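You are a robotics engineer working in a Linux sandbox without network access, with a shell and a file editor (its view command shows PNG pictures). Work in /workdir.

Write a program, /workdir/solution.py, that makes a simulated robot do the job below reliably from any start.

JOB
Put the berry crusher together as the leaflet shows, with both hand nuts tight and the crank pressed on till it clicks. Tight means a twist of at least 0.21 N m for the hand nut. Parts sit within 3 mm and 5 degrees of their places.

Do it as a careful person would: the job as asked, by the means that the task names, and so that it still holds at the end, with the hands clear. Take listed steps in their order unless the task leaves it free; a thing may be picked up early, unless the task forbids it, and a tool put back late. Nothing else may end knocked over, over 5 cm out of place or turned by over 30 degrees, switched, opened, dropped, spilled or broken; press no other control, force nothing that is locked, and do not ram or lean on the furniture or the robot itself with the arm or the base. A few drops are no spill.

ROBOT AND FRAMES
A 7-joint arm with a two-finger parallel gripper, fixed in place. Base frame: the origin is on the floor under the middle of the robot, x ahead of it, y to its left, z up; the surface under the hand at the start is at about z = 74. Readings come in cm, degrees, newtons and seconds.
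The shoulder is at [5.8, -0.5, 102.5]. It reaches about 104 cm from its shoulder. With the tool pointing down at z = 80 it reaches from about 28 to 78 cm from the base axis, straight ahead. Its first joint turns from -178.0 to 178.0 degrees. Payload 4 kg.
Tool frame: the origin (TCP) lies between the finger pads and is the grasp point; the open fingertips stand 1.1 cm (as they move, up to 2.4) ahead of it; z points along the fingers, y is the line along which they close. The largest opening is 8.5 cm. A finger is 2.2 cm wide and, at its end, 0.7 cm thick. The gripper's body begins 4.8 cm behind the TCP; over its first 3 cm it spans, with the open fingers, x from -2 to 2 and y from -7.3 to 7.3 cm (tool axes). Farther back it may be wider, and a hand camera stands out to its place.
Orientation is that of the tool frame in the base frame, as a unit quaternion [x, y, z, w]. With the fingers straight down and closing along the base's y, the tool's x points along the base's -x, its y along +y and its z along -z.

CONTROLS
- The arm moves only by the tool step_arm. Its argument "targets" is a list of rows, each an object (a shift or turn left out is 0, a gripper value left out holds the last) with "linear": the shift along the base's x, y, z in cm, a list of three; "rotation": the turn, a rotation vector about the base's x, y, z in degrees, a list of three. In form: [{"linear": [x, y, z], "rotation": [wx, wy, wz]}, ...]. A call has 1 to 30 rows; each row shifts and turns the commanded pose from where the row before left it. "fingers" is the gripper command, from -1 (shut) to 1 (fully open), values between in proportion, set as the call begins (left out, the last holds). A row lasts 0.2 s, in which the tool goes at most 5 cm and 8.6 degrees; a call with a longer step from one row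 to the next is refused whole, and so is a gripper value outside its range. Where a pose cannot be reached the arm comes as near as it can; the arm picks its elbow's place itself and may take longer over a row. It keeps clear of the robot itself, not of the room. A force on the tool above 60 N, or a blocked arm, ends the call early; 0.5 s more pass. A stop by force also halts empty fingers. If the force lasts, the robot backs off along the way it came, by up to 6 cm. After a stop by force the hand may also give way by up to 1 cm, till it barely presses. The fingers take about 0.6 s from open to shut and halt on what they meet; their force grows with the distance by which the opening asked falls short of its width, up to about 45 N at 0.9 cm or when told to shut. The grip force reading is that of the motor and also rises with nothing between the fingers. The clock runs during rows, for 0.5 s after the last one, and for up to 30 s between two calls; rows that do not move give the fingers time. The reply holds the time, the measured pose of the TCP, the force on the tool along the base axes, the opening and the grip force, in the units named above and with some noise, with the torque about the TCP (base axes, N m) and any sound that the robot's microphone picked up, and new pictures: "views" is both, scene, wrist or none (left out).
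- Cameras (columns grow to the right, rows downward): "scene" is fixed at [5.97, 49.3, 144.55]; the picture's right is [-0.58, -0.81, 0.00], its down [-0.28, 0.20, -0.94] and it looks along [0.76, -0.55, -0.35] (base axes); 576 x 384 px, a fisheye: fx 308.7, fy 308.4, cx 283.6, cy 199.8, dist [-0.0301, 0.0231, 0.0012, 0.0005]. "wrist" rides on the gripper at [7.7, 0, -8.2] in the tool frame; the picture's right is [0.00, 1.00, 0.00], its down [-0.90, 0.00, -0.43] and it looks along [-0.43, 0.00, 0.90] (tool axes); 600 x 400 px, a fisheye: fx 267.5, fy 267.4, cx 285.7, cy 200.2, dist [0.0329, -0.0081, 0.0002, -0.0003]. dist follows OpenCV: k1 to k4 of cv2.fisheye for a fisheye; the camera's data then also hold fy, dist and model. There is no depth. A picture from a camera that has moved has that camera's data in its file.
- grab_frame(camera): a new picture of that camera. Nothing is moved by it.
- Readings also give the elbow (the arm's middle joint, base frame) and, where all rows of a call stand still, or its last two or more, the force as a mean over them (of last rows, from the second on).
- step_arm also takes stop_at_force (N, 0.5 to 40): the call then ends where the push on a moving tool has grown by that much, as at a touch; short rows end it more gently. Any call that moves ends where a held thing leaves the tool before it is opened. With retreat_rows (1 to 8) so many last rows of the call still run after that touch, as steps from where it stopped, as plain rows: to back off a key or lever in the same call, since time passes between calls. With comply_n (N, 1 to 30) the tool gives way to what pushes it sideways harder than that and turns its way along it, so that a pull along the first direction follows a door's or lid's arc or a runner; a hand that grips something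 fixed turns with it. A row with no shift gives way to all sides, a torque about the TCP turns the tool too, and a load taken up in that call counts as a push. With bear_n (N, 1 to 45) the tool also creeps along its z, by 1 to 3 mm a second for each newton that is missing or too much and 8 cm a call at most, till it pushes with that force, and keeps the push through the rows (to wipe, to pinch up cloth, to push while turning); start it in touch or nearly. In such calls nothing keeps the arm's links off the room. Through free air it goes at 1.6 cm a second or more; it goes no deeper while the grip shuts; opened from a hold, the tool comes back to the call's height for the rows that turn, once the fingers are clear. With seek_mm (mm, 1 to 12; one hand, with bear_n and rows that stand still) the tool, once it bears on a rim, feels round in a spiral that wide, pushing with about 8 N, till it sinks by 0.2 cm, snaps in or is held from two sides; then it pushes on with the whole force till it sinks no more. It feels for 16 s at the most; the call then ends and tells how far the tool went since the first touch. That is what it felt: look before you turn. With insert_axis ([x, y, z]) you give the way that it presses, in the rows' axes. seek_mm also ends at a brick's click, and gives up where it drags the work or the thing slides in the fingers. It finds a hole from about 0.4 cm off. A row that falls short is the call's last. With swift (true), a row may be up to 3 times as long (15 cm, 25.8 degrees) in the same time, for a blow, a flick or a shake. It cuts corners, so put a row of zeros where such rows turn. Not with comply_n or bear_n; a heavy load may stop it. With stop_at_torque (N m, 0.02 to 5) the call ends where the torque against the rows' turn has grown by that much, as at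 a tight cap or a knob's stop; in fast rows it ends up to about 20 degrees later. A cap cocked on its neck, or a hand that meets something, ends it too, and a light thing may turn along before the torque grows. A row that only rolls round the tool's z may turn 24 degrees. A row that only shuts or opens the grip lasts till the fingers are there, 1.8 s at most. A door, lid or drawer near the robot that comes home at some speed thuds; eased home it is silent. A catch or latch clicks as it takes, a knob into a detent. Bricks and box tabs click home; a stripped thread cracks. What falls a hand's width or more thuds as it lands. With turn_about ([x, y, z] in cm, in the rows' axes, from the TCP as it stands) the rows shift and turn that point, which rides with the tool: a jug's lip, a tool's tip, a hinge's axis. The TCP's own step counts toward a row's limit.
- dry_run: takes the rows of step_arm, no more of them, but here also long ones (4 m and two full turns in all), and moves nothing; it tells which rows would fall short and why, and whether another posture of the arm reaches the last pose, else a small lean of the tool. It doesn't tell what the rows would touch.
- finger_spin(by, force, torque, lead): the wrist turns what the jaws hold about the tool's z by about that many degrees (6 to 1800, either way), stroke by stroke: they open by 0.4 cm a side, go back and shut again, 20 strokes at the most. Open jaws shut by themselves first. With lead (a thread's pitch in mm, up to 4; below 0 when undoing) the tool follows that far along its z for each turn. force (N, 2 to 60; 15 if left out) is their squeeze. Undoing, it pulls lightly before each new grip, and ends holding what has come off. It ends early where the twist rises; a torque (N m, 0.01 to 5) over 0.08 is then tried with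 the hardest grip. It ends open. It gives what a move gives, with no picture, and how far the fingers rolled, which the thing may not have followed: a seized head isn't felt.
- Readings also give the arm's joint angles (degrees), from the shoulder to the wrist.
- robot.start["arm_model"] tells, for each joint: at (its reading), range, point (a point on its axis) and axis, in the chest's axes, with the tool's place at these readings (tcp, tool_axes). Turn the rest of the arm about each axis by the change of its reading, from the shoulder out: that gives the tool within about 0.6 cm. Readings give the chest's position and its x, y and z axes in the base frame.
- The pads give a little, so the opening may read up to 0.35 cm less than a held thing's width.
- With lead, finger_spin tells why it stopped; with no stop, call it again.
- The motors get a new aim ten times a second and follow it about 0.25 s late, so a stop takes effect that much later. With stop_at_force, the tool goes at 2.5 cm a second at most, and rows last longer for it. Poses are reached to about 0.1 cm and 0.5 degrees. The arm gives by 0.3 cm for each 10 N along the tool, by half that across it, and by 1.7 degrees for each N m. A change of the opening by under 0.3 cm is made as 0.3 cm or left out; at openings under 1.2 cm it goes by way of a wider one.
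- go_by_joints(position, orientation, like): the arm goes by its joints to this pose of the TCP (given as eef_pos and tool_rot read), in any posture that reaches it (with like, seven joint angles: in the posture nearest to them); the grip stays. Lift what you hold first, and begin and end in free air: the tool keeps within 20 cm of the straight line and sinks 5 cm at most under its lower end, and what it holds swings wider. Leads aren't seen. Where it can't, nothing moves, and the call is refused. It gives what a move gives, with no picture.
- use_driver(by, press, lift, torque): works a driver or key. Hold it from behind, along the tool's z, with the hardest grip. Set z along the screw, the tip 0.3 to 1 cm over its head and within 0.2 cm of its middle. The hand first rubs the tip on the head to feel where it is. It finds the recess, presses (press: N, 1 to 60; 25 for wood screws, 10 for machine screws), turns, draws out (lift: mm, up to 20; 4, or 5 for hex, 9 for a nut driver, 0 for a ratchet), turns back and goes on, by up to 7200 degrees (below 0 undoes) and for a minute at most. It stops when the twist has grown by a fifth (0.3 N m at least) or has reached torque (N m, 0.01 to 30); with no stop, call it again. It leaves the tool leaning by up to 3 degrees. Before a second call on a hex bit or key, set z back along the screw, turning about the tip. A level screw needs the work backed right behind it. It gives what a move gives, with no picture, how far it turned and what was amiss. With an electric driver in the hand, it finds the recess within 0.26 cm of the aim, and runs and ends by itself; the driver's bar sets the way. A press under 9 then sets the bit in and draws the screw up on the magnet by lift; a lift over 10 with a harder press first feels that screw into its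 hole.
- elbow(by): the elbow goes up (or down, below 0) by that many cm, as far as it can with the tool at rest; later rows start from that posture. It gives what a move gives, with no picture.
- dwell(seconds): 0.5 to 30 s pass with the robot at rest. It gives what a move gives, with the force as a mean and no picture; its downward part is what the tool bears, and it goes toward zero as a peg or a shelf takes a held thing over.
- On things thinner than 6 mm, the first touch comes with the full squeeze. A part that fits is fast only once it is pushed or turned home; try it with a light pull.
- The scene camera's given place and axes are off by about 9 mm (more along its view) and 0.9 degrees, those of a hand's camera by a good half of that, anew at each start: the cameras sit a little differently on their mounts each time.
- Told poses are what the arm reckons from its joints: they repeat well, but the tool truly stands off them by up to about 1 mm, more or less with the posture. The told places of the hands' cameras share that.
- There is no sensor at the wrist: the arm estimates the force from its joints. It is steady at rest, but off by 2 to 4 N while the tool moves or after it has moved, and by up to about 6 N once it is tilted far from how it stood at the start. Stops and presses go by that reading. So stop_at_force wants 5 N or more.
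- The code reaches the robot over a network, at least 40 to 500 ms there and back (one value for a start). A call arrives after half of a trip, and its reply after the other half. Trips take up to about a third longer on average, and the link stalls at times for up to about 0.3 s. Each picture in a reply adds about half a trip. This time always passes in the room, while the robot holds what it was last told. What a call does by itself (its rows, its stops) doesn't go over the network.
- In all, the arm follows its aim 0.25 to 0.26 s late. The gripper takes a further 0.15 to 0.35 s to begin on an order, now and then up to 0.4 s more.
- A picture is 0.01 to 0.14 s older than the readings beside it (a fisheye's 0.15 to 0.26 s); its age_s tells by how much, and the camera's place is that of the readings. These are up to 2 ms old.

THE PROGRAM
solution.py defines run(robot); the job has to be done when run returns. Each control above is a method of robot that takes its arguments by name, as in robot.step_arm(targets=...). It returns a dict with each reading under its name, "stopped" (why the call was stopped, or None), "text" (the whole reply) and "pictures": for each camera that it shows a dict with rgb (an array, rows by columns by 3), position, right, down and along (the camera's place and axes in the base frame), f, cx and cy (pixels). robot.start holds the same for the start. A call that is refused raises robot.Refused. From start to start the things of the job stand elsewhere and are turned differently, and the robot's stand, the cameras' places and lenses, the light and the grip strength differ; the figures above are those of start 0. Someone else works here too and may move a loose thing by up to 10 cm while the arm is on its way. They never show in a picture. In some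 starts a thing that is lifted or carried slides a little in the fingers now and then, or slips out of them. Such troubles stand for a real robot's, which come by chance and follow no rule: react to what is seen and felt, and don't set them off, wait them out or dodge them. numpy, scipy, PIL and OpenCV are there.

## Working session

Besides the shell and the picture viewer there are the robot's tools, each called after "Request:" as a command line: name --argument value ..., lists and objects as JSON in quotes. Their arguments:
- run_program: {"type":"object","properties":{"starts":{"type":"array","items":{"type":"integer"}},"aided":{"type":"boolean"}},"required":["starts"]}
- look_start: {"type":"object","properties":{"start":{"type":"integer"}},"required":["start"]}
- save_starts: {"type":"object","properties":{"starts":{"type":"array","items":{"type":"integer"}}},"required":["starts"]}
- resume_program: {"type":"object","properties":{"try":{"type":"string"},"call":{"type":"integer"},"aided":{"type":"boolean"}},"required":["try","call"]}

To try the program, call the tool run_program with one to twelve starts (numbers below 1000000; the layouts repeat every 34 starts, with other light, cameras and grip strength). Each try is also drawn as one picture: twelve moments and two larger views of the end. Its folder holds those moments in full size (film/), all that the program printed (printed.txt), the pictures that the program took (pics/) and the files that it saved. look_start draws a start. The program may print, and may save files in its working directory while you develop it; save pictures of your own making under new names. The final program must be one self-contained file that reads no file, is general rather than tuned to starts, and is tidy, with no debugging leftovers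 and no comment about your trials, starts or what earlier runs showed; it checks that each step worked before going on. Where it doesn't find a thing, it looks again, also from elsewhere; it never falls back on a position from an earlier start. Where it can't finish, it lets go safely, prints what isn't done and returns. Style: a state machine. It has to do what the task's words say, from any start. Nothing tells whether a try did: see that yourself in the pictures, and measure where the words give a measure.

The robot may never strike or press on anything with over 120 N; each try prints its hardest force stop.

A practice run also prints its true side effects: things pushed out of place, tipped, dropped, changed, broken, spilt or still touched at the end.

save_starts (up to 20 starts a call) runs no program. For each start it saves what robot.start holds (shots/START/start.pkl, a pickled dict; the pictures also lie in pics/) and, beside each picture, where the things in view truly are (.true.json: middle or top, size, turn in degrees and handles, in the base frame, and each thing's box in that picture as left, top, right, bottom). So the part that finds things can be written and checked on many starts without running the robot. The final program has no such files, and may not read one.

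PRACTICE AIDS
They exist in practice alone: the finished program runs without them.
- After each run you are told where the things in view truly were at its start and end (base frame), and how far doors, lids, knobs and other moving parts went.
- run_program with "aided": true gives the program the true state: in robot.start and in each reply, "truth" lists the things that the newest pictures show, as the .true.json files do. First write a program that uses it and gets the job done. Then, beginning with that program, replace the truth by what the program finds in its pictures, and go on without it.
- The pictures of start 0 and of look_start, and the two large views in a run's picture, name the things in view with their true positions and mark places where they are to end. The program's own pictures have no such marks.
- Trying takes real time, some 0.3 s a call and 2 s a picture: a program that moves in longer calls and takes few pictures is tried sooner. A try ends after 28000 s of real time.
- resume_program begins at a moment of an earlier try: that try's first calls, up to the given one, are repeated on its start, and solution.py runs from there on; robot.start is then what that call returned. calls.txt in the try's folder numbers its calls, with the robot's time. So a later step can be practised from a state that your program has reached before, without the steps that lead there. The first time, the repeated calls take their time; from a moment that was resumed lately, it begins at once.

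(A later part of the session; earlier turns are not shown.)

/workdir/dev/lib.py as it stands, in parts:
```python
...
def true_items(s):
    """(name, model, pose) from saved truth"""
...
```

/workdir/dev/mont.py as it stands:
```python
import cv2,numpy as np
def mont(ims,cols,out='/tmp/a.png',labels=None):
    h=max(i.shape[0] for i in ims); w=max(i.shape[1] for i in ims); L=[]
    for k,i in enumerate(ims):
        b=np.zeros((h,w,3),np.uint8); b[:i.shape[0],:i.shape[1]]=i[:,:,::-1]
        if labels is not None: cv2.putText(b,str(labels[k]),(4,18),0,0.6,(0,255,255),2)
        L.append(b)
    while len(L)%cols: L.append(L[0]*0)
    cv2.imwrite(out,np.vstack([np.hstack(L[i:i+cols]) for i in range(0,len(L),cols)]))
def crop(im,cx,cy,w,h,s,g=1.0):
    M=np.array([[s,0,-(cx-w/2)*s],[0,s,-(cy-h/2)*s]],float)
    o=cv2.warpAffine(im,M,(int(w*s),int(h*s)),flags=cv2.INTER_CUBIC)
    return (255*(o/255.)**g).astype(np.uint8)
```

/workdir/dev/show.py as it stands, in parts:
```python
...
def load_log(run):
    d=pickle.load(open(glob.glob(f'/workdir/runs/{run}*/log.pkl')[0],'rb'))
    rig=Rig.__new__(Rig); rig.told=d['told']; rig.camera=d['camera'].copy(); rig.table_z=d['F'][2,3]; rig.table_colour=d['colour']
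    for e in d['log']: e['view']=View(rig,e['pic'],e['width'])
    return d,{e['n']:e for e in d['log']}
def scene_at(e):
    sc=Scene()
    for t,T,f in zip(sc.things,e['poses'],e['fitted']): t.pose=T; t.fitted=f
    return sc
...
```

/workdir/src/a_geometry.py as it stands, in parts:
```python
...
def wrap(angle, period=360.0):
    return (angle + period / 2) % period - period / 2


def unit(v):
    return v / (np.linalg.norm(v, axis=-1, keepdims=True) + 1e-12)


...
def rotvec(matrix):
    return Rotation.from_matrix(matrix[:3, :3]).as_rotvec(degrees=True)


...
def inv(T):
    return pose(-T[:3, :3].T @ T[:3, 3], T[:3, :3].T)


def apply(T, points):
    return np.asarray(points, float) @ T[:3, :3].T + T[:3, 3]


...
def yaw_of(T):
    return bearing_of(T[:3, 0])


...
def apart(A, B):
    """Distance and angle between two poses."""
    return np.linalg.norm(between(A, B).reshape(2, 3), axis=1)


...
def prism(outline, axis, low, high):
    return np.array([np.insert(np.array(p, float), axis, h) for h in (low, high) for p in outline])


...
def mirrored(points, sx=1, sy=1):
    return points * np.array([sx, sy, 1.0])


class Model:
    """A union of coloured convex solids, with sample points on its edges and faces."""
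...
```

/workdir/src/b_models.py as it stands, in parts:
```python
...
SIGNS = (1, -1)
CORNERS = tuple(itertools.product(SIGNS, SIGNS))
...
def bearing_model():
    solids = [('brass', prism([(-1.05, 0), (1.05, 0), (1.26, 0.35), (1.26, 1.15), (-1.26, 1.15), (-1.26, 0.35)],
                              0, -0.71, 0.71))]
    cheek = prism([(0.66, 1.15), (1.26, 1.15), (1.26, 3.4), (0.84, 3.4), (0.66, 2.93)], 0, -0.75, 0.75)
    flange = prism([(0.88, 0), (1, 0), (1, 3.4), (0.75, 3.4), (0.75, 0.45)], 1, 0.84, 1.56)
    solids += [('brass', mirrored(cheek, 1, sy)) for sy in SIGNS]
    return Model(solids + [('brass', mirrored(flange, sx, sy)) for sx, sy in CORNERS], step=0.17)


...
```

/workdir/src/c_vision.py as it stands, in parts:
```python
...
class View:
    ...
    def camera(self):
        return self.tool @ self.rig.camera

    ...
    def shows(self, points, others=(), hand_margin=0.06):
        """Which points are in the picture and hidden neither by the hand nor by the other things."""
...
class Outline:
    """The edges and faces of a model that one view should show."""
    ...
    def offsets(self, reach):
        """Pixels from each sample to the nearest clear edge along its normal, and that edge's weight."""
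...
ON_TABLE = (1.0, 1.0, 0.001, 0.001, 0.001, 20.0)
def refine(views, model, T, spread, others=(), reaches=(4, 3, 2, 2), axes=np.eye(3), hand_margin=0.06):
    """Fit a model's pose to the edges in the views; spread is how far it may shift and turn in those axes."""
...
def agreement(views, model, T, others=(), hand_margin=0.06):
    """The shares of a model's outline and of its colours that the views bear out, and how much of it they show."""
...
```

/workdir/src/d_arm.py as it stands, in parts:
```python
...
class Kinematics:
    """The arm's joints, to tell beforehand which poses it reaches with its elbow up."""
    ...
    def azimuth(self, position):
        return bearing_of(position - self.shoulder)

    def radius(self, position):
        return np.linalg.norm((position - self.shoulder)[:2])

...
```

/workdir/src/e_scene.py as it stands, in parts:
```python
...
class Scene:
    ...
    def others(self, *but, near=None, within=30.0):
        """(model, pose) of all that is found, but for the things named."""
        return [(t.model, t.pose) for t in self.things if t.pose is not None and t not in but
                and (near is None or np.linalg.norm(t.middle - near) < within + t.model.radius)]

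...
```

```bash
cd /workdir && cat src/g_task.py dev/t_log.py dev/lg dev/show.py dev/lib.py build.sh; ls runs
```

```text
# --------------------------------------------------------- the state machine

class GiveUp(Exception):
    """The job can't be finished."""


class Assembly:
    """Each state is a method that gives the next state."""
    TRAVEL = 22.0
    CALIBRATION_VIEWS = ((-100, 10), (-40, -15), (15, 8), (100, 10), (60, -20))
    SURVEY_VIEWS = ((6, -14), (4, -38), (-16, -40), (-18, 0), (-16, 30), (4, 34), (6, 12))

    def __init__(self, robot):
        self.arm, self.scene = Arm(robot), Scene()
        self.kinematics, self.rig = self.arm.kinematics, self.arm.rig
        self.planner = Planner(self.kinematics, self.scene)
        self.views = [View(self.rig, robot.start['pictures']['wrist'], self.arm.width)]
        self.to_do = list(STEPS)
        self.plan = self.gripped = self.in_hand = self.frame_here = None
        self.tries = collections.Counter()

    def run(self):
        state = self.find_frame
        while state:
            state = state()

    # ---- helpers

    @property
    def step(self):
        return self.to_do[0]

    @property
    def thing(self):
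        return self.plan.thing

    @property
    def table_z(self):
        return self.rig.table_z

    def count(self, what, limit):
        """Count an attempt at something within the present step."""
        self.tries[len(self.to_do), what] += 1
        if self.tries[len(self.to_do), what] > limit:
            raise GiveUp(f'{what} failed {limit} times')
        return self.tries[len(self.to_do), what]

    def travel(self, T, height=None, **options):
        """Go to a pose over the top of everything, and take a picture there."""
        fitted_top = max([apply(t.pose, t.model.vertices)[:, 2].max() for t in self.scene.things if t.fitted] + [0])
        height = max(self.table_z + self.TRAVEL, fitted_top + 8.5) if height is None else height
        self.arm.raise_elbow()
        return self.arm.move(*self.kinematics.route(self.arm.aim, T, height), look=True, **options)

    def aimed_at(self, point, heading, pitch, distance):
        """The tool's pose at which the camera looks at a point from that far."""
        turned = pointing_down((0, 0, 0), heading, pitch)
        camera = turned @ self.rig.camera
        return self.kinematics.leaned_to_reach(pose(point - camera[:3, 2] * distance - camera[:3, 3], turned[:3, :3]))

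    def look_over(self, point, heading, height=31.0):
        """A picture from high above a point, or from as near to that as the arm comes."""
        radius = np.clip(self.kinematics.radius(point), 34, 62)
        position = self.kinematics.shoulder + rot(Z * self.kinematics.azimuth(point)) @ X * radius
        T = pointing_down([*position[:2], self.table_z + height], heading, -14)
        return self.travel(self.kinematics.leaned_to_reach(T))

    def green_spot(self, view):
        patches = [p for p, _ in colour_patches(view, 'green', self.table_z + 6, 20)
                   if 25 < self.kinematics.radius(p) < 85]
        if not patches:
            return None
        points = view.on_level(np.argwhere(view.colours['green'] > 0.5)[:, ::-1], self.table_z + 6)
        points = points[np.linalg.norm(points - patches[0], axis=1) < 22]
        return np.r_[np.percentile(points, [3, 97], axis=0).mean(axis=0)[:2], self.table_z]

    # ---- getting to know the table

    def find_frame(self):
        attempt = self.count('finding the frame', 7)
        spot = self.green_spot(self.views[-1])
        if spot is None:
            spot = self.kinematics.shoulder + rot(Z * 40 * (attempt // 2) * (-1) ** attempt) @ X * 52
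        azimuth = self.kinematics.azimuth(spot)
        position = self.kinematics.shoulder + rot(Z * azimuth) @ X * np.clip(self.kinematics.radius(spot) - 6, 38, 52)
        T = pointing_down([*position[:2], self.table_z + 32], azimuth, -12)
        self.arm.call('go_by_joints', position=T[:3, 3].tolist(), like=self.kinematics.joints(T).tolist(),
                      orientation=Rotation.from_matrix(T[:3, :3]).as_quat().tolist())
        view = self.arm.look()
        self.views.append(view)
        spot = self.green_spot(view)
        if spot is None:
            return self.find_frame
        self.rig.table_colour = view.table
        find_pads(self.views)
        frame = self.scene.frame
        starts = [pose(spot, azimuth + yaw) for yaw in range(-60, 61, 3)]
        T = search([view], frame.model, starts, level_grid(4, 0.4))[0][1]
        T = refine([view], frame.model, T, (2, 2, 1, 0.1, 0.1, 10), reaches=(6, 5, 4, 3, 2))
        if agreement([view], frame.model, T)[0] < 0.65:
            return self.find_frame
        frame.pose, self.views = T, [view]
        return self.calibrate_camera

    def calibrate_camera(self):
        frame = self.scene.frame
        for heading, pitch in self.CALIBRATION_VIEWS:
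            T = self.aimed_at(apply(frame.pose, (0, 0, 11.5)), yaw_of(frame.pose) + heading, pitch, 22.5)
            self.views.append(self.travel(T, height=0))
        frame.pose = calibrate(self.views, frame.model, frame.pose)
        self.rig.table_z = frame.pose[2, 3]
        return self.survey if agreement(self.views, frame.model, frame.pose)[0] > 0.65 else self.find_frame

    def survey(self):
        frame = self.scene.frame.pose
        for x, y in self.SURVEY_VIEWS:
            self.views.append(self.look_over(apply(frame, (x, y, 0)), yaw_of(frame)))
        self.scene.map_table(self.views)
        self.scene.find_leaflet(self.views)
        for thing in self.scene.missing():
            if thing is not self.scene.leaflet:
                self.scene.find(self.views, thing)
        return self.choose

    # ---- taking a part

    def choose(self):
        if not self.to_do:
            return self.finish
        loose = [t for t in self.scene.named(self.step.name) if not t.fitted and t.pose is not None]
        self.plan = min((self.planner.plan(t, self.step) for t in loose), key=lambda p: p[0], default=(0, None))[1]
        if self.plan is None:
            raise GiveUp('no grasp')
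        return self.inspect

    def inspect(self):
        """Look at the part from above and from near, since it may have been moved."""
        self.count('inspecting', 12)
        for height in (self.TRAVEL, 0):
            near = backed(self.plan.pick, self.plan.pick[:3, 2], 6)
            if height:
                above = self.kinematics.leaned_to_reach(pose([*near[:2, 3], self.table_z + height], near[:3, :3]))
                view = self.travel(above, opening=self.plan.grip.opening)
            else:
                view = self.arm.move(near, look=True)
            before = self.thing.pose
            if not self.scene.confirm([view], self.thing):
                raise GiveUp('moved')
            self.plan = self.plan._replace(pick=self.thing.pose @ inv(before) @ self.plan.pick)
        return self.grasp

    def grasp(self):
        arm, plan = self.arm, self.plan
        if arm.follow([backed(plan.pick, plan.pick[:3, 2], 3), plan.pick], pace=0.5, stop_at_force=10):
            raise GiveUp('blocked grasp')
        view = arm.look(opening=0)
        if abs(arm.width + 0.15 - plan.grip.width) > 0.35:
            raise GiveUp('bad width')
        T = view.tool @ plan.in_hand
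        T[2, 3] = self.thing.pose[2, 3]
        T = refine([view], self.thing.model, T, (0.15, 0.15, 0.005, 0.15, 0.15, 0.3), self.scene.others(self.thing))
        self.in_hand = self.gripped = inv(view.tool) @ T
        self.thing.holder = None
        arm.move(backed(arm.aim, -Z, 3.5), pace=1.0)
        return self.carry

    def measure_hold(self, view):
        """Fit the part between the fingers. Gives False if it isn't there."""
        model, tool = self.thing.model, view.tool
        T = tool @ self.gripped
        sight = unit(apply(T, model.centre) - view.camera[:3, 3])
        axes = np.array([np.cross(tool[:3, 1], sight), tool[:3, 1], sight]).T
        T = refine([view], model, T, (0.2, 0.02, 0.008, 0.2, 2, 0.2), axes=axes)
        self.in_hand = inv(tool) @ T
        return True

    # ---- fitting it

    @property
    def way(self):
        return self.scene.frame.pose[:3, :3] @ self.step.way if self.plan.final else -Z

    def tool_at(self, distance):
        """The tool's pose at which the part is that far before its place."""
        goal = self.frame_here @ inv(self.scene.frame.pose) @ self.plan.goal
        return backed(goal @ inv(self.in_hand), self.way, distance)

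    def left_to_go(self):
        return (self.tool_at(0) - self.arm.tool)[:3, 3] @ self.way

    def carry(self):
        self.frame_here = self.scene.frame.pose
        self.travel(self.tool_at(self.step.entry + 1.5 if self.plan.final else 2.5))
        return self.align

    def align(self):
        frame, view = self.scene.frame, self.arm.view
        self.measure_hold(view)
        if not self.plan.final:
            return self.set_down
        others = [(t.model, t.pose) for t in self.scene.things if t.fitted]
        self.frame_here = refine([view], frame.model, frame.pose, (0.1, 0.1, 0.03, 0.001, 0.001, 0.2),
                                 others + [(self.thing.model, view.tool @ self.in_hand)])
        self.arm.move(self.tool_at(self.step.entry + 0.5), pace=0.5)
        return {'nut': self.screw, 'crank': self.press}.get(self.step.name, self.insert)

    def insert(self):
        arm, short = self.arm, self.step.short
        for pace in (0.3, 0.12):
            arm.follow([self.tool_at(short - (0 if short else 0.2))], pace=pace, stop_at_force=16)
            if self.left_to_go() < short + 0.2:
                return self.release
        raise GiveUp('jam')

    def set_down(self):
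        self.arm.follow([self.tool_at(-0.3)], pace=0.2, stop_at_force=6)
        return self.release

    def screw(self):
        arm = self.arm
        arm.follow([self.tool_at(0.3)], pace=0.15, stop_at_force=6)
        for _ in range(6):
            reply = arm.call('finger_spin', by=720, force=15, torque=0.3, lead=1.5)
            arm.look()
            if 'twist' in reply['text']:
                break
        return self.release

    def press(self):
        self.arm.follow([self.tool_at(-0.8)], pace=0.12, stop_at_force=35)
        self.arm.look()
        return self.release

    def release(self):
        arm = self.arm
        self.thing.pose = self.plan.goal
        arm.fingers(min(FULL_OPENING, self.plan.grip.width + Planner.RELEASE))
        arm.move(backed(arm.tool, arm.tool[:3, 2], 5), pace=1.3, look=True)
        return self.verify

    def verify(self):
        view = self.arm.view
        if not self.plan.final:
            return self.choose
        thing = self.thing
        others = self.scene.others(thing, near=thing.middle, within=5)
        T = refine([view], thing.model, thing.pose, (0.3, 0.3, 0.3, 3, 3, 3), others)
        self.seen = (T, agreement([view], thing.model, T, others))
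        thing.fitted = True
        self.to_do.pop(0)
        return self.choose

    def finish(self):
        return None


def run(robot):
    Assembly(robot).run()


# ===== development logging (not part of the final program)
import pickle,time,traceback
np.set_printoptions(suppress=True,precision=2,linewidth=200)
STOP_AFTER=None; LOG=[]; VERBOSE=True; LINES=[]; CALLS=[]
def say(*a): LINES.append(' '.join(str(x) for x in a))
def d6(A,B):
    "B relative to A, in A's axes"
    D=inv(A)@B; return '%s %s'%(D[:3,3].round(2),rotvec(D).round(1))
class Spy:
    def __init__(s,robot): s._r=robot; s.start=robot.start; s.Refused=robot.Refused; s.n=0; s.job=None
    def __getattr__(s,name):
        def f(**k):
            r=getattr(s._r,name)(**k); s.n+=1; j=s.job
            CALLS.append((s.n,name,k,{a:b for a,b in r.items() if a not in('pictures','truth')}))
            extra={a:round(b,2) if isinstance(b,float) else b for a,b in k.items() if a not in('targets','position','orientation','like')}
            if r.get('stopped') or name not in ('step_arm','elbow','go_by_joints') or any(a in k for a in('stop_at_force','bear_n','comply_n','fingers','stop_at_torque')) or name!='elbow' and any(w in r['text'] for w in('heard','sound','thud','click','reach')):
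                say('    #%d'%s.n,name,extra,len(k.get('targets',[])),'z %.2f'%r['eef_pos'][2],'F',r.get('mean force',r['wrist_force']),'Tz',r['wrist_torque'][2],'w',r['width'],'g',r['grip_force'],'|',(r.get('stopped') or '')[:45],' / '.join(l for l in r['text'].splitlines() if not l.startswith(('t:','eef_pos','tool_rot','wrist_','width','grip_force','joint angles','elbow:','chest','mean force','joints allow','stopped in')))[:300])
            if 'wrist' in (r.get('pictures') or {}) and j is not None:
                LOG.append(dict(n=s.n,state=j.state_name,pic=r['pictures']['wrist'],width=r['width'],truth=r.get('truth'),step=len(j.to_do),in_hand=j.in_hand,thing=None if j.plan is None else j.scene.things.index(j.plan.thing),poses=[t.pose for t in j.scene.things],fitted=[t.fitted for t in j.scene.things]))
            return r
        return f
def _wrap(name):
    f=getattr(Assembly,name)
    def g(self,*a,**k):
        self.state_name=name; t0=time.process_time(); n0=self.arm.robot.n
        if name=='choose' and STOP_AFTER is not None and len(STEPS)-len(self.to_do)>=STOP_AFTER: return None
        say('>',name,'#%d t=%.0f'%(n0,self.arm.reply['t']),self.to_do[0].name if self.to_do else '')
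        SNAPS.append((n0,name,snapshot(self)))
        out=f(self,*a,**k); F=self.scene.frame.pose
        if name=='calibrate_camera': say('  frame',F[:3,3],round(yaw_of(F),2),'mount',d6(self.rig.told,self.rig.camera))
        if name=='survey': say('  ',[(t.name,round(float(getattr(t,'quality',0)),2)) for t in self.scene.things[2:] if t.holder is None])
        if name=='choose' and self.plan and self.to_do: p=self.plan; say('  at',p.thing.middle,'final',p.final,'lean %.0f/%.0f'%(lean_of(p.pick),lean_of(p.goal@inv(p.in_hand))))
        if name=='grasp' and self.gripped is not None: G=self.plan.in_hand; H=self.gripped; say('  gripped',(H-G)[:3,3],rotvec(H[:3,:3]@G[:3,:3].T).round(1))
        if name=='inspect': say('  q',np.array(self.thing.quality),self.thing.middle,round(yaw_of(self.thing.pose),1))
        if name=='align' and self.plan.final: say('  frame_here',d6(F,self.frame_here),'off',d6(self.tool_at(self.step.entry+.5),self.arm.tool))
        if name in('insert','set_down','screw','press'): say('  left %.2f'%self.left_to_go(),'off',d6(self.tool_at(0),self.arm.tool))
        if name=='verify' and self.plan.final: say('  seen',d6(self.plan.goal,self.seen[0]),np.array(self.seen[1]))
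        return out
    g.__name__=name; setattr(Assembly,name,g)
for _n,_f in list(vars(Assembly).items()):
    if callable(_f) and _f.__code__.co_argcount==1 and _n not in('run','left_to_go'): _wrap(_n)
_mh=Assembly.measure_hold
def _measure(self,view):
    ok=_mh(self,view); G=self.gripped; H=self.in_hand
    say('  hold',ok,(H-G)[:3,3],rotvec(H[:3,:3]@G[:3,:3].T).round(1),np.array(agreement([view],self.thing.model,view.tool@H))); return ok
Assembly.measure_hold=_measure
SNAPS=[]
def snapshot(j):
    sc=j.scene; ix=lambda t: None if t is None else sc.things.index(t)
    plain={k:v for k,v in vars(j).items() if k not in('arm','scene','kinematics','rig','planner','views','to_do','plan','tries')}
    return dict(plain=plain,left=len(j.to_do),tries=dict(j.tries),plan=None if j.plan is None else (ix(j.plan.thing),tuple(j.plan.grip),*j.plan[2:]),
        things=[({k:v for k,v in vars(t).items() if k not in('holder','model')},ix(t.holder)) for t in sc.things],maps=(sc.cells,sc.bare,sc.top),
        rig=dict(vars(j.rig)),correction=j.arm.correction,commanded=j.arm.commanded,heard=j.arm.heard,pic=len(LOG)-1)
def restore(j,s,d):
    sc=j.scene; vars(j).update(s['plain']); j.to_do=list(STEPS[len(STEPS)-s['left']:]); j.tries=collections.Counter(s['tries'])
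    for t,(v,h) in zip(sc.things,s['things']): vars(t).update(v); t.holder=None if h is None else sc.things[h]
    if s['plan']: j.plan=Plan(sc.things[s['plan'][0]],Grip(*s['plan'][1]),*s['plan'][2:])
    sc.cells,sc.bare,sc.top=s['maps']; vars(j.rig).update(s['rig']); j.arm.correction=s['correction']; j.arm.commanded=s['commanded']; j.arm.heard=s['heard']
    LOG[:]=d['log'][:s['pic']+1]; j.arm.view=View(j.rig,LOG[-1]['pic'],LOG[-1]['width'])
    j.views=[View(j.rig,e['pic'],e['width']) for e in LOG if e['state'] in('find_frame','calibrate_camera','survey')]
def run(robot):
    import glob
    spy=Spy(robot); state=None; first=robot.start
    if robot.start['t']>0:
        run_,n,*want=open('/workdir/dev/resume.txt').read().split(); d=pickle.load(open(glob.glob(f'/workdir/runs/{run_}*/log.pkl')[0],'rb'))
        spy.start=first=d['start']; job=Assembly(spy); n0,state,snap=[x for x in d['snaps'] if x[0]==int(n) and (not want or x[1]==want[0])][0]
        restore(job,snap,d); job.arm._note(dict(robot.start,pictures={})); spy.n=n0; SNAPS[:]=[x for x in d['snaps'] if x[0]<n0]; CALLS[:]=d['calls'][:n0]
        if len(want)>1: state=want[1]
        job.first_state=getattr(job,state)
    else: job=Assembly(spy)
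    spy.job=job; job.state_name='start'
    try:
        if state: job.find_frame_,job.find_frame=job.find_frame,vars(job).pop('first_state')
        job.run()
    except Exception as e:
        say(traceback.format_exc()[-500:]); print('FAILED',repr(e)); SNAPS.append((spy.n,'end',snapshot(job)))
        try: job.arm.look()
        except Exception: pass
    print('left',len(job.to_do),'cpu %.0f'%time.process_time())
    open('log.txt','w').write('\n'.join(LINES)+'\n')
    for x in SNAPS:
        for k in('find_frame','find_frame_'): x[2]['plain'].pop(k,None)
    pickle.dump(dict(log=LOG,calls=CALLS,snaps=SNAPS,start=dict(first),camera=job.rig.camera,told=job.rig.told,F=job.scene.frame.pose,colour=job.rig.table_colour),open('log.pkl','wb'))
#!/bin/bash
# lg RUN [from-call]: condensed log
grep -v "^> \(carry\|release\|verify\|grasp\|inspect\|align\|insert\)\|fingers': -\?0\.\|stop_at_force': 10} .*|  $" /workdir/runs/$1*/log.txt | cut -c1-${2:-200}
"""show.py RUN n1 n2 ... [-z]: pictures of calls with overlays"""
exec(open('/workdir/dev/lib.py').read())
def load_log(run):
    d=pickle.load(open(glob.glob(f'/workdir/runs/{run}*/log.pkl')[0],'rb'))
    rig=Rig.__new__(Rig); rig.told=d['told']; rig.camera=d['camera'].copy(); rig.table_z=d['F'][2,3]; rig.table_colour=d['colour']
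    for e in d['log']: e['view']=View(rig,e['pic'],e['width'])
    return d,{e['n']:e for e in d['log']}
def scene_at(e):
    sc=Scene()
    for t,T,f in zip(sc.things,e['poses'],e['fitted']): t.pose=T; t.fitted=f
    return sc
if __name__=='__main__' and len(sys.argv)>1:
    d,L=load_log(sys.argv[1]); ns=[a for a in sys.argv[2:] if not a.startswith('-') or a[1:].isdigit()]; ims=[]; lab=[]
    for a in ns:
        n=list(L)[int(a)] if a.startswith('-') else min(L,key=lambda k:abs(k-int(a)))
        e=L[n]; v=e['view']; sc=scene_at(e); items=[]
        if '-o' in sys.argv and e['thing'] is not None:
            t=sc.things[e['thing']]; T=v.tool@e['in_hand'] if e['in_hand'] is not None and e['state'] in('grasp','align','carry','insert','press','screw') else t.pose
            if T is not None: items=[(t.model,T)]
        if '-z' in sys.argv: ims.append(overlay(v,items,2)[200:750,250:950])
        else: ims.append(overlay(v,items))
        lab.append('%d %s'%(n,e['state']))
    mont(ims,min(len(ims),2 if '-z' in sys.argv and len(ims)<5 else 3),labels=lab)
import glob,pickle,sys,json,time
sys.path.insert(0,'/workdir/dev')
for _f in sorted(glob.glob('/workdir/src/*.py')): exec(compile(open(_f).read(),_f,'exec'))
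from mont import *
np.set_printoptions(suppress=True,precision=3,linewidth=180)
def load_survey(path):
    d=pickle.load(open(path+'/survey.pkl','rb'))
    rig=Rig.__new__(Rig); rig.told=d['told']; rig.camera=d['camera'].copy(); rig.table_z=74.; rig.table_colour=None
    views=[(n,View(rig,p,w)) for n,p,w,r in d['log']]
    return d,rig,views
def overlay(v,items,s=1,g=0.8):
    im=(255*(v.rgb/255.)**g).astype(np.uint8)
    if s!=1: im=cv2.resize(im,None,fx=s,fy=s,interpolation=cv2.INTER_CUBIC)
    for m,T,*o in items:
        ol=Outline(v,m,T,*o)
        for (u,w),out in zip(ol.uv,ol.outer): cv2.circle(im,(int(((u+.5)*s-.5)*16),int(((w+.5)*s-.5)*16)),8,(255,0,255) if out else (0,128,255),-1,cv2.LINE_AA,4)
    return im
def truth_of(s):
    th={}
    for c in ('scene','wrist'):
        for t in json.load(open(f'/workdir/shots/{s%34}/pics/000_{c}.true.json'))['things']: th[(t['name'],tuple(t['centre']))]=t
    return list(th.values())
def true_items(s):
    """(name, model, pose) from saved truth"""
    global _M
    if '_M' not in globals(): _M=dict(b=bearing_model(),k=keeper_model(),n=nut_model(),h=hopper_model(),c=cradle_model(),r=rest_model(),s=stand_model(),bo=board_model(),cr=crank_model(),d=roller_model('steel',10.15),i=roller_model('black',8.15))
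    out=[]
    for t in truth_of(s):
        c=np.array(t['centre']); y=t['yaw']; n=t['name']; f=np.r_[c[:2],74]
        if n=='brass bearing': out.append(('bearing',_M['b'],pose(f,y)))
        if n=='keeper bar': out.append(('keeper',_M['k'],pose(f,y)))
        if n=='hand nut': out.append(('nut',_M['n'],pose(f,y)))
        if n=='red hopper': out.append(('hopper',_M['h'],pose(f,y+90)))
        if n=='splash board': out.append(('board',_M['bo'],pose(f+[0,0,.8],y+90)))
        if n=='black idle roller': out.append(('idle',_M['i'],pose(c,y)))
        if n=='long drive roller': out.append(('drive',_M['d'],pose(c,y)@pose([0,1,0])))
        if n=='roller cradle': out.append(('cradle',_M['c'],pose(f,y+90)))
        if n=='board stand': out.append(('stand',_M['s'],pose(f,y)))
        if n=='crank rest': out.append(('rest',_M['r'],pose(f,y+90)@pose([0,0.42,0])))
    return out
#!/bin/bash
# build.sh [extra dev file ...]: solution.py from src/ (+ dev tails)
cd /workdir; cat src/*.py "$@" > solution.py; python3 -m py_compile solution.py
002_start1
004_start2
005_start2
006_start9
007_start9
008_start9
009_start0
009_start11
009_start2
009_start6
010_start2
011_start2
012_start2
012_start9
013_start9
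014_start2
014_start9
```

```bash
cd /workdir && dev/lg 014_start9 170 | tail -75; ls runs/014_start9 runs/014_start9/film | head -40; tail -30 runs/014_start9/printed.txt | cut -c1-250
```

```text
  frame_here [0.02 0.   0.  ] [-0.  0.  0.] off [-0.01 -0.   -0.  ] [-0.   0.4  0.1]
    #76 step_arm {'views': 'none', 'stop_at_force': 16} 21 z 85.65 F [-1.7, -3.6, 5.1] Tz 0.03 w 0.48 g 26.0 |  
  left 0.00 off [-0.05  0.09 -0.  ] [0.3 0.2 0.1]
  seen [-0.02  0.   -0.05] [0.1 0.  0.1] [0.94 0.94 0.94]
> choose #78 t=254 idle roller
  at [ 49.27 -21.21  77.16] final True lean 0/0
  q [0.81 0.82 1.  ] [ 49.25 -21.16  77.16] 2.9
    #82 step_arm {'views': 'wrist', 'fingers': -1.0} 1 z 78.89 F [0.71, -1.35, 1.67] Tz 0.12 w 4.28 g 28.6 |  
  gripped [-0.02 -0.02 -0.02] [ 0. -0.  0.]
  hold True [-0.03  0.01 -0.02] [ 0.  -0.4  0. ] [0.81 0.92 0.92]
  frame_here [ 0.05  0.   -0.02] [-0.  0.  0.] off [-0.01 -0.01  0.02] [-0.   0.  -0.1]
    #87 step_arm {'views': 'none', 'stop_at_force': 16} 8 z 87.46 F [0.1, -1.7, -1.8] Tz 0.03 w 4.28 g 29.3 |  
  left 2.13 off [ 0.    0.01 -2.13] [-0.   0.  -0.1]
  seen [-0.07 -0.18 -0.06] [ 0.1  0.4 -0.1] [0.72 0.9  0.89]
> choose #89 t=287 drive roller
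  at [ 56.91 -21.83  77.16] final True lean 0/0
  q [0.84 0.76 1.  ] [ 56.89 -21.78  77.16] 2.8
    #93 step_arm {'views': 'wrist', 'fingers': -1.0} 1 z 78.91 F [-0.02, -1.55, 1.73] Tz 0.02 w 4.28 g 29.2 |  
  gripped [-0.03 -0.02 -0.  ] [-0.  -0.  -0.1]
  hold True [-0.01  0.   -0.01] [-0.  -0.7  0. ] [0.73 0.67 0.92]
  frame_here [-0.03 -0.01 -0.01] [-0. -0. -0.] off [0.02 0.01 0.02] [ 0.  -0.1 -0.1]
    #97 step_arm {'views': 'none', 'stop_at_force': 16} 8 z 87.51 F [0.6, -3.4, -4.7] Tz 0.16 w 4.28 g 29.1 |  
  left 2.13 off [ 0.01  0.06 -2.13] [ 0.2  0.2 -0.2]
  seen [ 0.02 -0.09 -0.11] [0.5 1.2 0.3] [0.82 0.68 0.92]
> choose #99 t=317 keeper
  at [64.47 32.73 75.  ] final True lean 0/0
  q [0.95 0.88 1.  ] [64.46 32.66 75.  ] 57.1
    #103 step_arm {'views': 'wrist', 'fingers': -1.0} 1 z 77.56 F [2.02, -4.05, 1.66] Tz 0.09 w 1.79 g 28.9 |  
  gripped [-0.04 -0.01  0.01] [-0.  -0.   0.1]
  hold True [-0.01 -0.   -0.01] [-0.  -0.4  0. ] [0.88 0.81 0.81]
  frame_here [ 0.02 -0.03  0.01] [ 0. -0. -0.] off [ 0.   -0.01 -0.  ] [ 0.2 -0.1  0.2]
    #107 step_arm {'views': 'none', 'stop_at_force': 16} 10 z 87.86 F [0.8, -3.0, 3.3] Tz 0.07 w 1.79 g 29.3 |  
  left 0.05 off [ 0.06  0.03 -0.05] [ 0.2 -0.1  0.3]
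  seen [-0.05 -0.07  0.05] [ 0.5 -0.1 -0.1] [0.94 0.89 0.95]
> choose #109 t=346 keeper
  at [ 65.81 -18.19  74.9 ] final True lean 0/0
  q [0.93 0.89 1.  ] [ 65.84 -18.12  74.9 ] 3.2
    #113 step_arm {'views': 'wrist', 'fingers': -1.0} 1 z 77.48 F [-0.97, -3.98, 1.27] Tz 0.09 w 1.79 g 28.3 |  
  gripped [-0.   -0.01  0.02] [-0.  -0.   0.2]
  hold True [-0.01 -0.01 -0.01] [-0. -1.  0.] [0.84 0.78 0.79]
  frame_here [ 0.03 -0.03  0.  ] [ 0. -0. -0.] off [-0.01  0.03 -0.03] [ 0.   0.2 -0. ]
    #117 step_arm {'views': 'none', 'stop_at_force': 16} 10 z 87.85 F [-1.2, -3.0, 4.0] Tz 0.16 w 1.79 g 29.0 |  
  left 0.04 off [ 0.03  0.04 -0.03] [ 0. -0. -0.]
  seen [-0.03 -0.07  0.05] [-0.  -0.2  0. ] [0.92 0.9  0.95]
> choose #119 t=375 nut
  at [ 57.99 -40.87  75.22] final True lean 0/0
  q [0.99 0.69 1.  ] [ 57.97 -40.86  75.22] 49.9
    #123 step_arm {'views': 'wrist', 'fingers': -1.0} 1 z 77.63 F [0.63, -0.52, -0.33] Tz 0.12 w 2.6 g 28.9 |  
  gripped [-0.01  0.    0.08] [-0.  0.  0.]
  hold True [-0.   -0.01 -0.  ] [-0.   0.2  0. ] [0.95 0.68 0.76]
  frame_here [ 0.05 -0.02  0.02] [-0.  0.  0.] off [0.01 0.07 0.03] [ 0.2  0.1 -0.1]
> screw #126 t=399 nut
    #127 step_arm {'views': 'none', 'stop_at_force': 6} 10 z 90.58 F [-3.1, -4.4, 1.5] Tz 0.01 w 2.6 g 28.6 | stopped in row 10: the force on the tool chan 
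    #128 finger_spin {'by': 720, 'force': 15, 'torque': 0.3, 'lead': 1.5} 0 z 90.35 F [-1.03, -2.37, 3.84] Tz 0.14 w 3.89 g 0.1 |  fingers rolled: 720.0 / strokes: 5
    #130 finger_spin {'by': 720, 'force': 15, 'torque': 0.3, 'lead': 1.5} 0 z 90.12 F [0.03, -1.77, 1.32] Tz 0.07 w 3.89 g 0.0 |  fingers rolled: 720.0 / strokes: 5
    #132 finger_spin {'by': 720, 'force': 15, 'torque': 0.3, 'lead': 1.5} 0 z 89.86 F [0.91, -4.59, -0.28] Tz -0.03 w 3.89 g 0.1 |  fingers rolled: 720.0 / strokes: 5
    #134 finger_spin {'by': 720, 'force': 15, 'torque': 0.3, 'lead': 1.5} 0 z 89.86 F [0.9, -3.65, 1.29] Tz 0.06 w 3.89 g 0.1 | the twist at the wrist rose to the torque 
  left -0.04 off [-0.02  0.01  0.04] [-0.2 -0.2 19.2]
  seen [ 0.03 -0.11  0.05] [ 1.7 -1.6 -3.3] [0.51 0.73 1.  ]
> choose #137 t=602 nut
  at [76.   28.77 75.34] final True lean 14/0
  q [0.96 0.69 1.  ] [76.04 28.74 75.34] 24.2
    #141 step_arm {'views': 'wrist', 'fingers': -1.0} 1 z 77.66 F [0.75, -1.79, 2.85] Tz 0.1 w 2.88 g 29.7 |  
Traceback (most recent call last):
  File "solution.py", line 1545, in run
    job.run()
    ~~~~~~~^^
  File "solution.py", line 1236, in run
    state = state()
  File "solution.py", line 1500, in g
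    out=f(self,*a,**k); F=self.scene.frame.pose
  File "solution.py", line 1369, in grasp
    raise GiveUp('bad width')
<run_path>.GiveUp: bad width

runs/014_start9:
calls.txt
film
film.png
log.pkl
log.txt
pics
printed.txt
solution.py

runs/014_start9/film:
00_0s.png
01_29s.png
02_50s.png
03_80s.png
04_110s.png
05_144s.png
06_172s.png
07_217s.png
08_278s.png
09_346s.png
10_452s.png
11_617s.png
FAILED GiveUp('bad width')
left 3 cpu 18
```

View /workdir/start0/pics/000_scene.png

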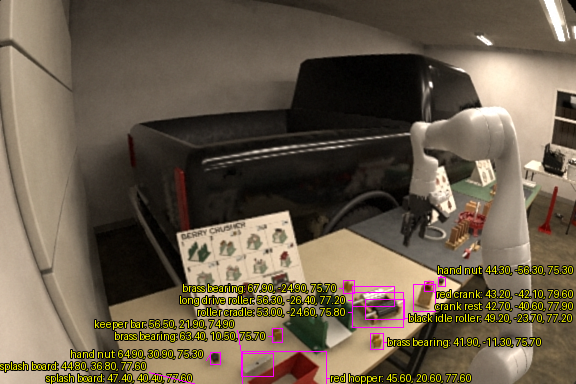

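```bash
cd /workdir && cat dev/plan_test.py; python3 - <<'E'
exec(open('/workdir/dev/lib.py').read())
for s in range(34):
    st=pickle.load(open(f'/workdir/shots/{s}/start.pkl','rb')); K=Kinematics(st); out=[]
    for n,m,T in true_items(s):
        if n in('cradle','stand'): continue
        r=K.radius(T[:3,3]); az=K.azimuth(T[:3,3])
        if r>70.5: out.append('%s r%.1f rel%.0f'%(n,r,abs(wrap(yaw_of(T)-az,180))))
    print(s,len(true_items(s)),'|'.join(out))
E
```

```text
exec(open('/workdir/dev/lib.py').read())
import re,os
def scene_of(path):
    d,rig,views=load_survey(path); rig.table_colour=views[1][1].table; views=[v for n,v in views[1:]]
    sc=Scene(); sc.frame.pose=d['F']; sc.map_table(views)
    if os.path.exists(path+'/poses.pkl'):
        for t,T in zip(sc.things,pickle.load(open(path+'/poses.pkl','rb'))): t.pose=T
    else:
        sc.find_leaflet(views)
        for t in sc.missing(): sc.find(views,t)
        pickle.dump([t.pose for t in sc.things],open(path+'/poses.pkl','wb'))
    return sc
for path in sys.argv[1:]:
    s=int(re.search(r'start(\d+)',path).group(1)); sc=scene_of(path)
    K=Kinematics(pickle.load(open(f'/workdir/shots/{s%34}/start.pkl','rb'))); P=Planner(K,sc); print('start',s)
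    for step in STEPS:
        ts=[t for t in sc.named(step.name) if not t.fitted and t.pose is not None]
        if not ts: continue
        t=ts[0]
        for k in range(3):
            t0=time.time(); c,p=P.plan(t,step)
            if p is None: print('  ',step.name,'NONE',time.time()-t0); break
            e=p.goal@inv(p.in_hand)
            print('  %-12s r %.0f cost %.0f final %d pick lean %.0f gap %.2f | place head %.0f lean %.0f  t %.1f'%(t.name,K.radius(t.middle),c,p.final,lean_of(p.pick),P.can_pick(t,p.grip,p.pick),yaw_of(inv(sc.frame.pose)@e),lean_of(e),time.time()-t0))
            t.pose=p.goal; t.holder=None
            if p.final: break
        t.fitted=True; t.pose=sc.frame.pose@step.place
0 14 
1 14 bearing r71.4 rel59|keeper r77.7 rel23|keeper r75.1 rel36|nut r78.4 rel68
2 15 nut r73.4 rel40
3 14 bearing r72.0 rel32|nut r70.7 rel30
4 13 bearing r70.7 rel85|drive r74.0 rel10
5 13 bearing r80.1 rel54|drive r74.5 rel37
6 14 
7 15 nut r72.8 rel45
8 13 bearing r71.2 rel29|nut r78.3 rel87
9 13 nut r75.5 rel38
10 13 nut r79.9 rel42
11 13 board r71.8 rel32|keeper r71.6 rel39|keeper r71.8 rel54|nut r73.6 rel80|nut r83.6 rel9
12 14 drive r77.1 rel53|idle r72.7 rel58
13 14 bearing r79.5 rel36|bearing r70.9 rel61|board r77.2 rel34|board r73.6 rel36|nut r74.6 rel21
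14 14 bearing r74.2 rel24
15 14 
16 15 bearing r80.6 rel26|drive r70.6 rel31|nut r82.5 rel42
17 15 nut r76.5 rel52|rest r71.5 rel30
18 14 
19 13 board r72.4 rel36|drive r73.0 rel3|nut r71.9 rel55|nut r71.8 rel54
20 15 board r71.0 rel67|keeper r71.3 rel87
21 14 nut r73.8 rel42
22 14 keeper r73.1 rel19
23 14 bearing r80.5 rel75|board r72.0 rel58|drive r77.4 rel35|idle r71.2 rel39|nut r72.0 rel14
24 15 
25 14 bearing r74.2 rel47|bearing r73.6 rel79|bearing r75.8 rel77
26 14 bearing r72.4 rel24|drive r76.1 rel7|nut r75.3 rel31
27 13 bearing r73.0 rel77|bearing r77.5 rel9
28 15 keeper r73.0 rel71
29 14 keeper r70.6 rel10
30 14 nut r74.5 rel14
31 13 nut r74.8 rel70
32 15 
33 15 bearing r77.6 rel0
```

```bash
cd /workdir && cat > dev/fit_b.py <<'E'
import sys; sys.argv=sys.argv[:1]
exec(open('/workdir/dev/show.py').read())
def bm(c=1.05,h=0.35,w=1.26,t=0.71,top=3.4,fl=1.56,fx=1.0,fi=0.84,ct=0.75):
    solids = [('brass', prism([(-c, 0), (c, 0), (w, h), (w, 1.15), (-w, 1.15), (-w, h)],0, -t, t))]
    cheek = prism([(0.66, 1.15), (w, 1.15), (w, top), (0.84, top), (0.66, 2.93)], 0, -ct, ct)
    flange = prism([(0.88, 0), (fx, 0), (fx, top), (0.75, top), (0.75, 0.45)], 1, fi, fl)
    solids += [('brass', mirrored(cheek, 1, sy)) for sy in SIGNS]
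    return Model(solids + [('brass', mirrored(flange, sx, sy)) for sx, sy in CORNERS], step=0.17)
groups=[]
for run in ('014_start9','014_start2'):
    d,L=load_log(run); es=d['log']
    surv=[e['view'] for e in es if e['state'] in('survey','calibrate_camera')]
    for i,e in enumerate(es):
        if e['state']=='inspect' and es[i-1]['state']=='inspect' and e['step']>10:
            sc=scene_at(es[i-1]); t=sc.things[e['thing']]
            vs=sorted(surv,key=lambda v:-v.shows(apply(t.pose,t.model.face_points),sc.others(t)).mean()**2/np.linalg.norm(v.camera[:3,3]-t.middle))[:3]
            groups.append((run,e['n'],t.pose,vs,es[i-1]['view'],e['view'],sc.others(t,near=t.middle,within=10)))
for kw in ({},dict(c=1.15,h=.3),dict(c=1.2,h=.2),dict(c=1.25,h=.2),dict(c=1.15,h=.15),dict(c=1.2,h=.2,top=3.43),dict(c=1.2,h=.2,top=3.36),dict(c=1.2,h=.2,w=1.29),dict(c=1.2,h=.2,fl=1.6),dict(c=1.2,h=.2,fx=1.03)):
    m=bm(**kw); res=[]; dif=[]
    for run,n,T,vs,hi,near,oth in groups:
        A=refine(vs+[hi,near],m,T,ON_TABLE,oth); B=refine([near],m,A,ON_TABLE,oth)
        o=Outline(near,m,B,oth); off,w=o.offsets(3); res.append(np.average(np.minimum(np.abs(off),1.5),weights=w)); dif.append(apart(A,B)[0])
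    print(kw,'res %.3f'%np.mean(res),np.round(res,2),'dif',np.round(dif,2))
E
python3 dev/fit_b.py
```

```text
{} res 0.391 [0.3  0.43 0.35 0.34 0.41 0.39 0.32 0.59] dif [0.03 0.03 0.07 0.04 0.11 0.13 0.12 0.11]
{'c': 1.15, 'h': 0.3} res 0.374 [0.29 0.43 0.33 0.33 0.39 0.39 0.27 0.56] dif [0.03 0.03 0.07 0.04 0.11 0.13 0.12 0.1 ]
{'c': 1.2, 'h': 0.2} res 0.363 [0.28 0.42 0.3  0.31 0.4  0.35 0.29 0.56] dif [0.03 0.03 0.07 0.03 0.11 0.12 0.14 0.12]
{'c': 1.25, 'h': 0.2} res 0.364 [0.31 0.39 0.29 0.31 0.37 0.35 0.32 0.56] dif [0.03 0.03 0.08 0.04 0.1  0.14 0.14 0.12]
{'c': 1.15, 'h': 0.15} res 0.357 [0.29 0.4  0.31 0.32 0.4  0.34 0.27 0.54] dif [0.02 0.03 0.06 0.03 0.11 0.12 0.11 0.11]
{'c': 1.2, 'h': 0.2, 'top': 3.43} res 0.356 [0.28 0.38 0.29 0.28 0.38 0.35 0.31 0.56] dif [0.03 0.02 0.05 0.03 0.09 0.11 0.11 0.16]
{'c': 1.2, 'h': 0.2, 'top': 3.36} res 0.374 [0.29 0.45 0.32 0.33 0.4  0.37 0.3  0.53] dif [0.02 0.03 0.1  0.05 0.13 0.14 0.16 0.04]
{'c': 1.2, 'h': 0.2, 'w': 1.29} res 0.364 [0.31 0.38 0.31 0.3  0.4  0.37 0.3  0.55] dif [0.02 0.02 0.06 0.03 0.09 0.12 0.14 0.14]
{'c': 1.2, 'h': 0.2, 'fl': 1.6} res 0.357 [0.27 0.37 0.3  0.3  0.4  0.34 0.28 0.58] dif [0.03 0.03 0.06 0.03 0.1  0.1  0.13 0.11]
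{'c': 1.2, 'h': 0.2, 'fx': 1.03} res 0.477 [0.4  0.39 0.45 0.41 0.55 0.46 0.47 0.68] dif [0.02 0.05 0.08 0.04 0.11 0.11 0.13 0.14]
```

```bash
cd /workdir && python3 - <<'E'
import re
p='src/b_models.py'; s=open(p).read()
s=s.replace("prism([(-1.05, 0), (1.05, 0), (1.26, 0.35), (1.26, 1.15), (-1.26, 1.15), (-1.26, 0.35)],","prism([(-1.16, 0), (1.16, 0), (1.26, 0.16), (1.26, 1.15), (-1.26, 1.15), (-1.26, 0.16)],")
s=s.replace("(1.26, 1.15), (1.26, 3.4), (0.84, 3.4)","(1.26, 1.15), (1.26, 3.42), (0.84, 3.42)").replace("(1, 3.4), (0.75, 3.4), (0.75, 0.45)], 1, 0.84, 1.56)","(1, 3.42), (0.75, 3.42), (0.75, 0.45)], 1, 0.84, 1.58)")
open(p,'w').write(s)
E
cat > dev/fit_hold.py <<'E'
import sys; sys.argv=sys.argv[:1]
exec(open('/workdir/dev/show.py').read())
for run in ('014_start9','014_start2'):
    d,L=load_log(run); es=d['log']
    for i,e in enumerate(es):
        if e['state']=='carry':
            sc=scene_at(e); t=sc.things[e['thing']]; G=e['in_hand']; out=[]
            for v,oth in ((es[i-1]['view'],sc.others(t)),(e['view'],())):
                tool=v.tool; T=tool@G; sight=unit(apply(T,t.model.centre)-v.camera[:3,3]); axes=np.array([np.cross(tool[:3,1],sight),tool[:3,1],sight]).T
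                S=refine([v],t.model,T,(.3,.02,.3,.2,5,.2),oth,axes=axes); H=inv(tool)@S
                out.append('%s p%.1f q%s'%((apply(H,t.model.centre)-apply(G,t.model.centre))[[0,2]].round(2),rotvec(H[:3,:3]@G[:3,:3].T)[1],np.round(agreement([v],t.model,S,oth)[:2],2)))
            print(run,e['n'],t.name,' | '.join(out))
E
python3 dev/fit_hold.py; python3 dev/show.py 014_start9 $(grep -o "^> align #[0-9]*" runs/014_start9/log.txt | grep -o "[0-9]*" | sed -n '1p;5p;7p;9p;11p;3p') -o
```

```text
014_start9 21 bearing [ 0.1  -0.09] p0.3 q[0.83 0.82] | [ 0.07 -0.07] p0.1 q[0.81 0.79]
014_start9 31 bearing [ 0.12 -0.12] p0.2 q[0.87 0.73] | [ 0.12 -0.12] p0.1 q[0.82 0.8 ]
014_start9 42 bearing [ 0.08 -0.07] p0.2 q[0.84 0.9 ] | [ 0.07 -0.07] p0.2 q[0.92 0.84]
014_start9 52 bearing [ 0.12 -0.11] p0.4 q[0.87 0.79] | [ 0.1  -0.11] p-0.1 q[0.91 0.8 ]
014_start9 63 board [ 0.1  -0.12] p0.8 q[0.96 0.42] | [-0.02  0.  ] p0.1 q[0.94 0.6 ]
014_start9 74 board [ 0.03 -0.02] p-0.3 q[0.98 0.44] | [-0.02 -0.05] p0.6 q[1.   0.41]
014_start9 85 idle roller [ 0.04 -0.13] p-0.2 q[0.77 0.85] | [ 0.02 -0.13] p-0.1 q[0.8  0.89]
014_start9 95 drive roller [ 0.04 -0.12] p-0.4 q[0.76 0.58] | [ 0.03 -0.13] p-0.2 q[0.85 0.66]
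014_start9 105 keeper [ 0.04 -0.06] p-0.0 q[0.92 0.84] | [ 0.04 -0.06] p-0.2 q[0.86 0.81]
014_start9 115 keeper [ 0.07 -0.1 ] p-0.2 q[0.93 0.83] | [ 0.08 -0.13] p-0.1 q[0.9  0.78]
014_start9 125 nut [ 0.11 -0.16] p0.9 q[0.95 0.67] | [ 0.11 -0.15] p0.8 q[0.94 0.68]
014_start2 22 bearing [ 0.12 -0.1 ] p0.6 q[0.84 0.81] | [ 0.11 -0.08] p0.7 q[0.84 0.81]
014_start2 32 bearing [ 0.1  -0.08] p0.9 q[0.83 0.81] | [ 0.09 -0.07] p0.5 q[0.81 0.85]
014_start2 42 bearing [-0.03 -0.06] p0.0 q[0.78 0.87] | [-0.06 -0.05] p0.1 q[0.79 0.82]
014_start2 52 bearing [ 0.19 -0.2 ] p-0.6 q[0.7  0.89] | [ 0.25 -0.26] p-0.2 q[0.64 0.87]
```

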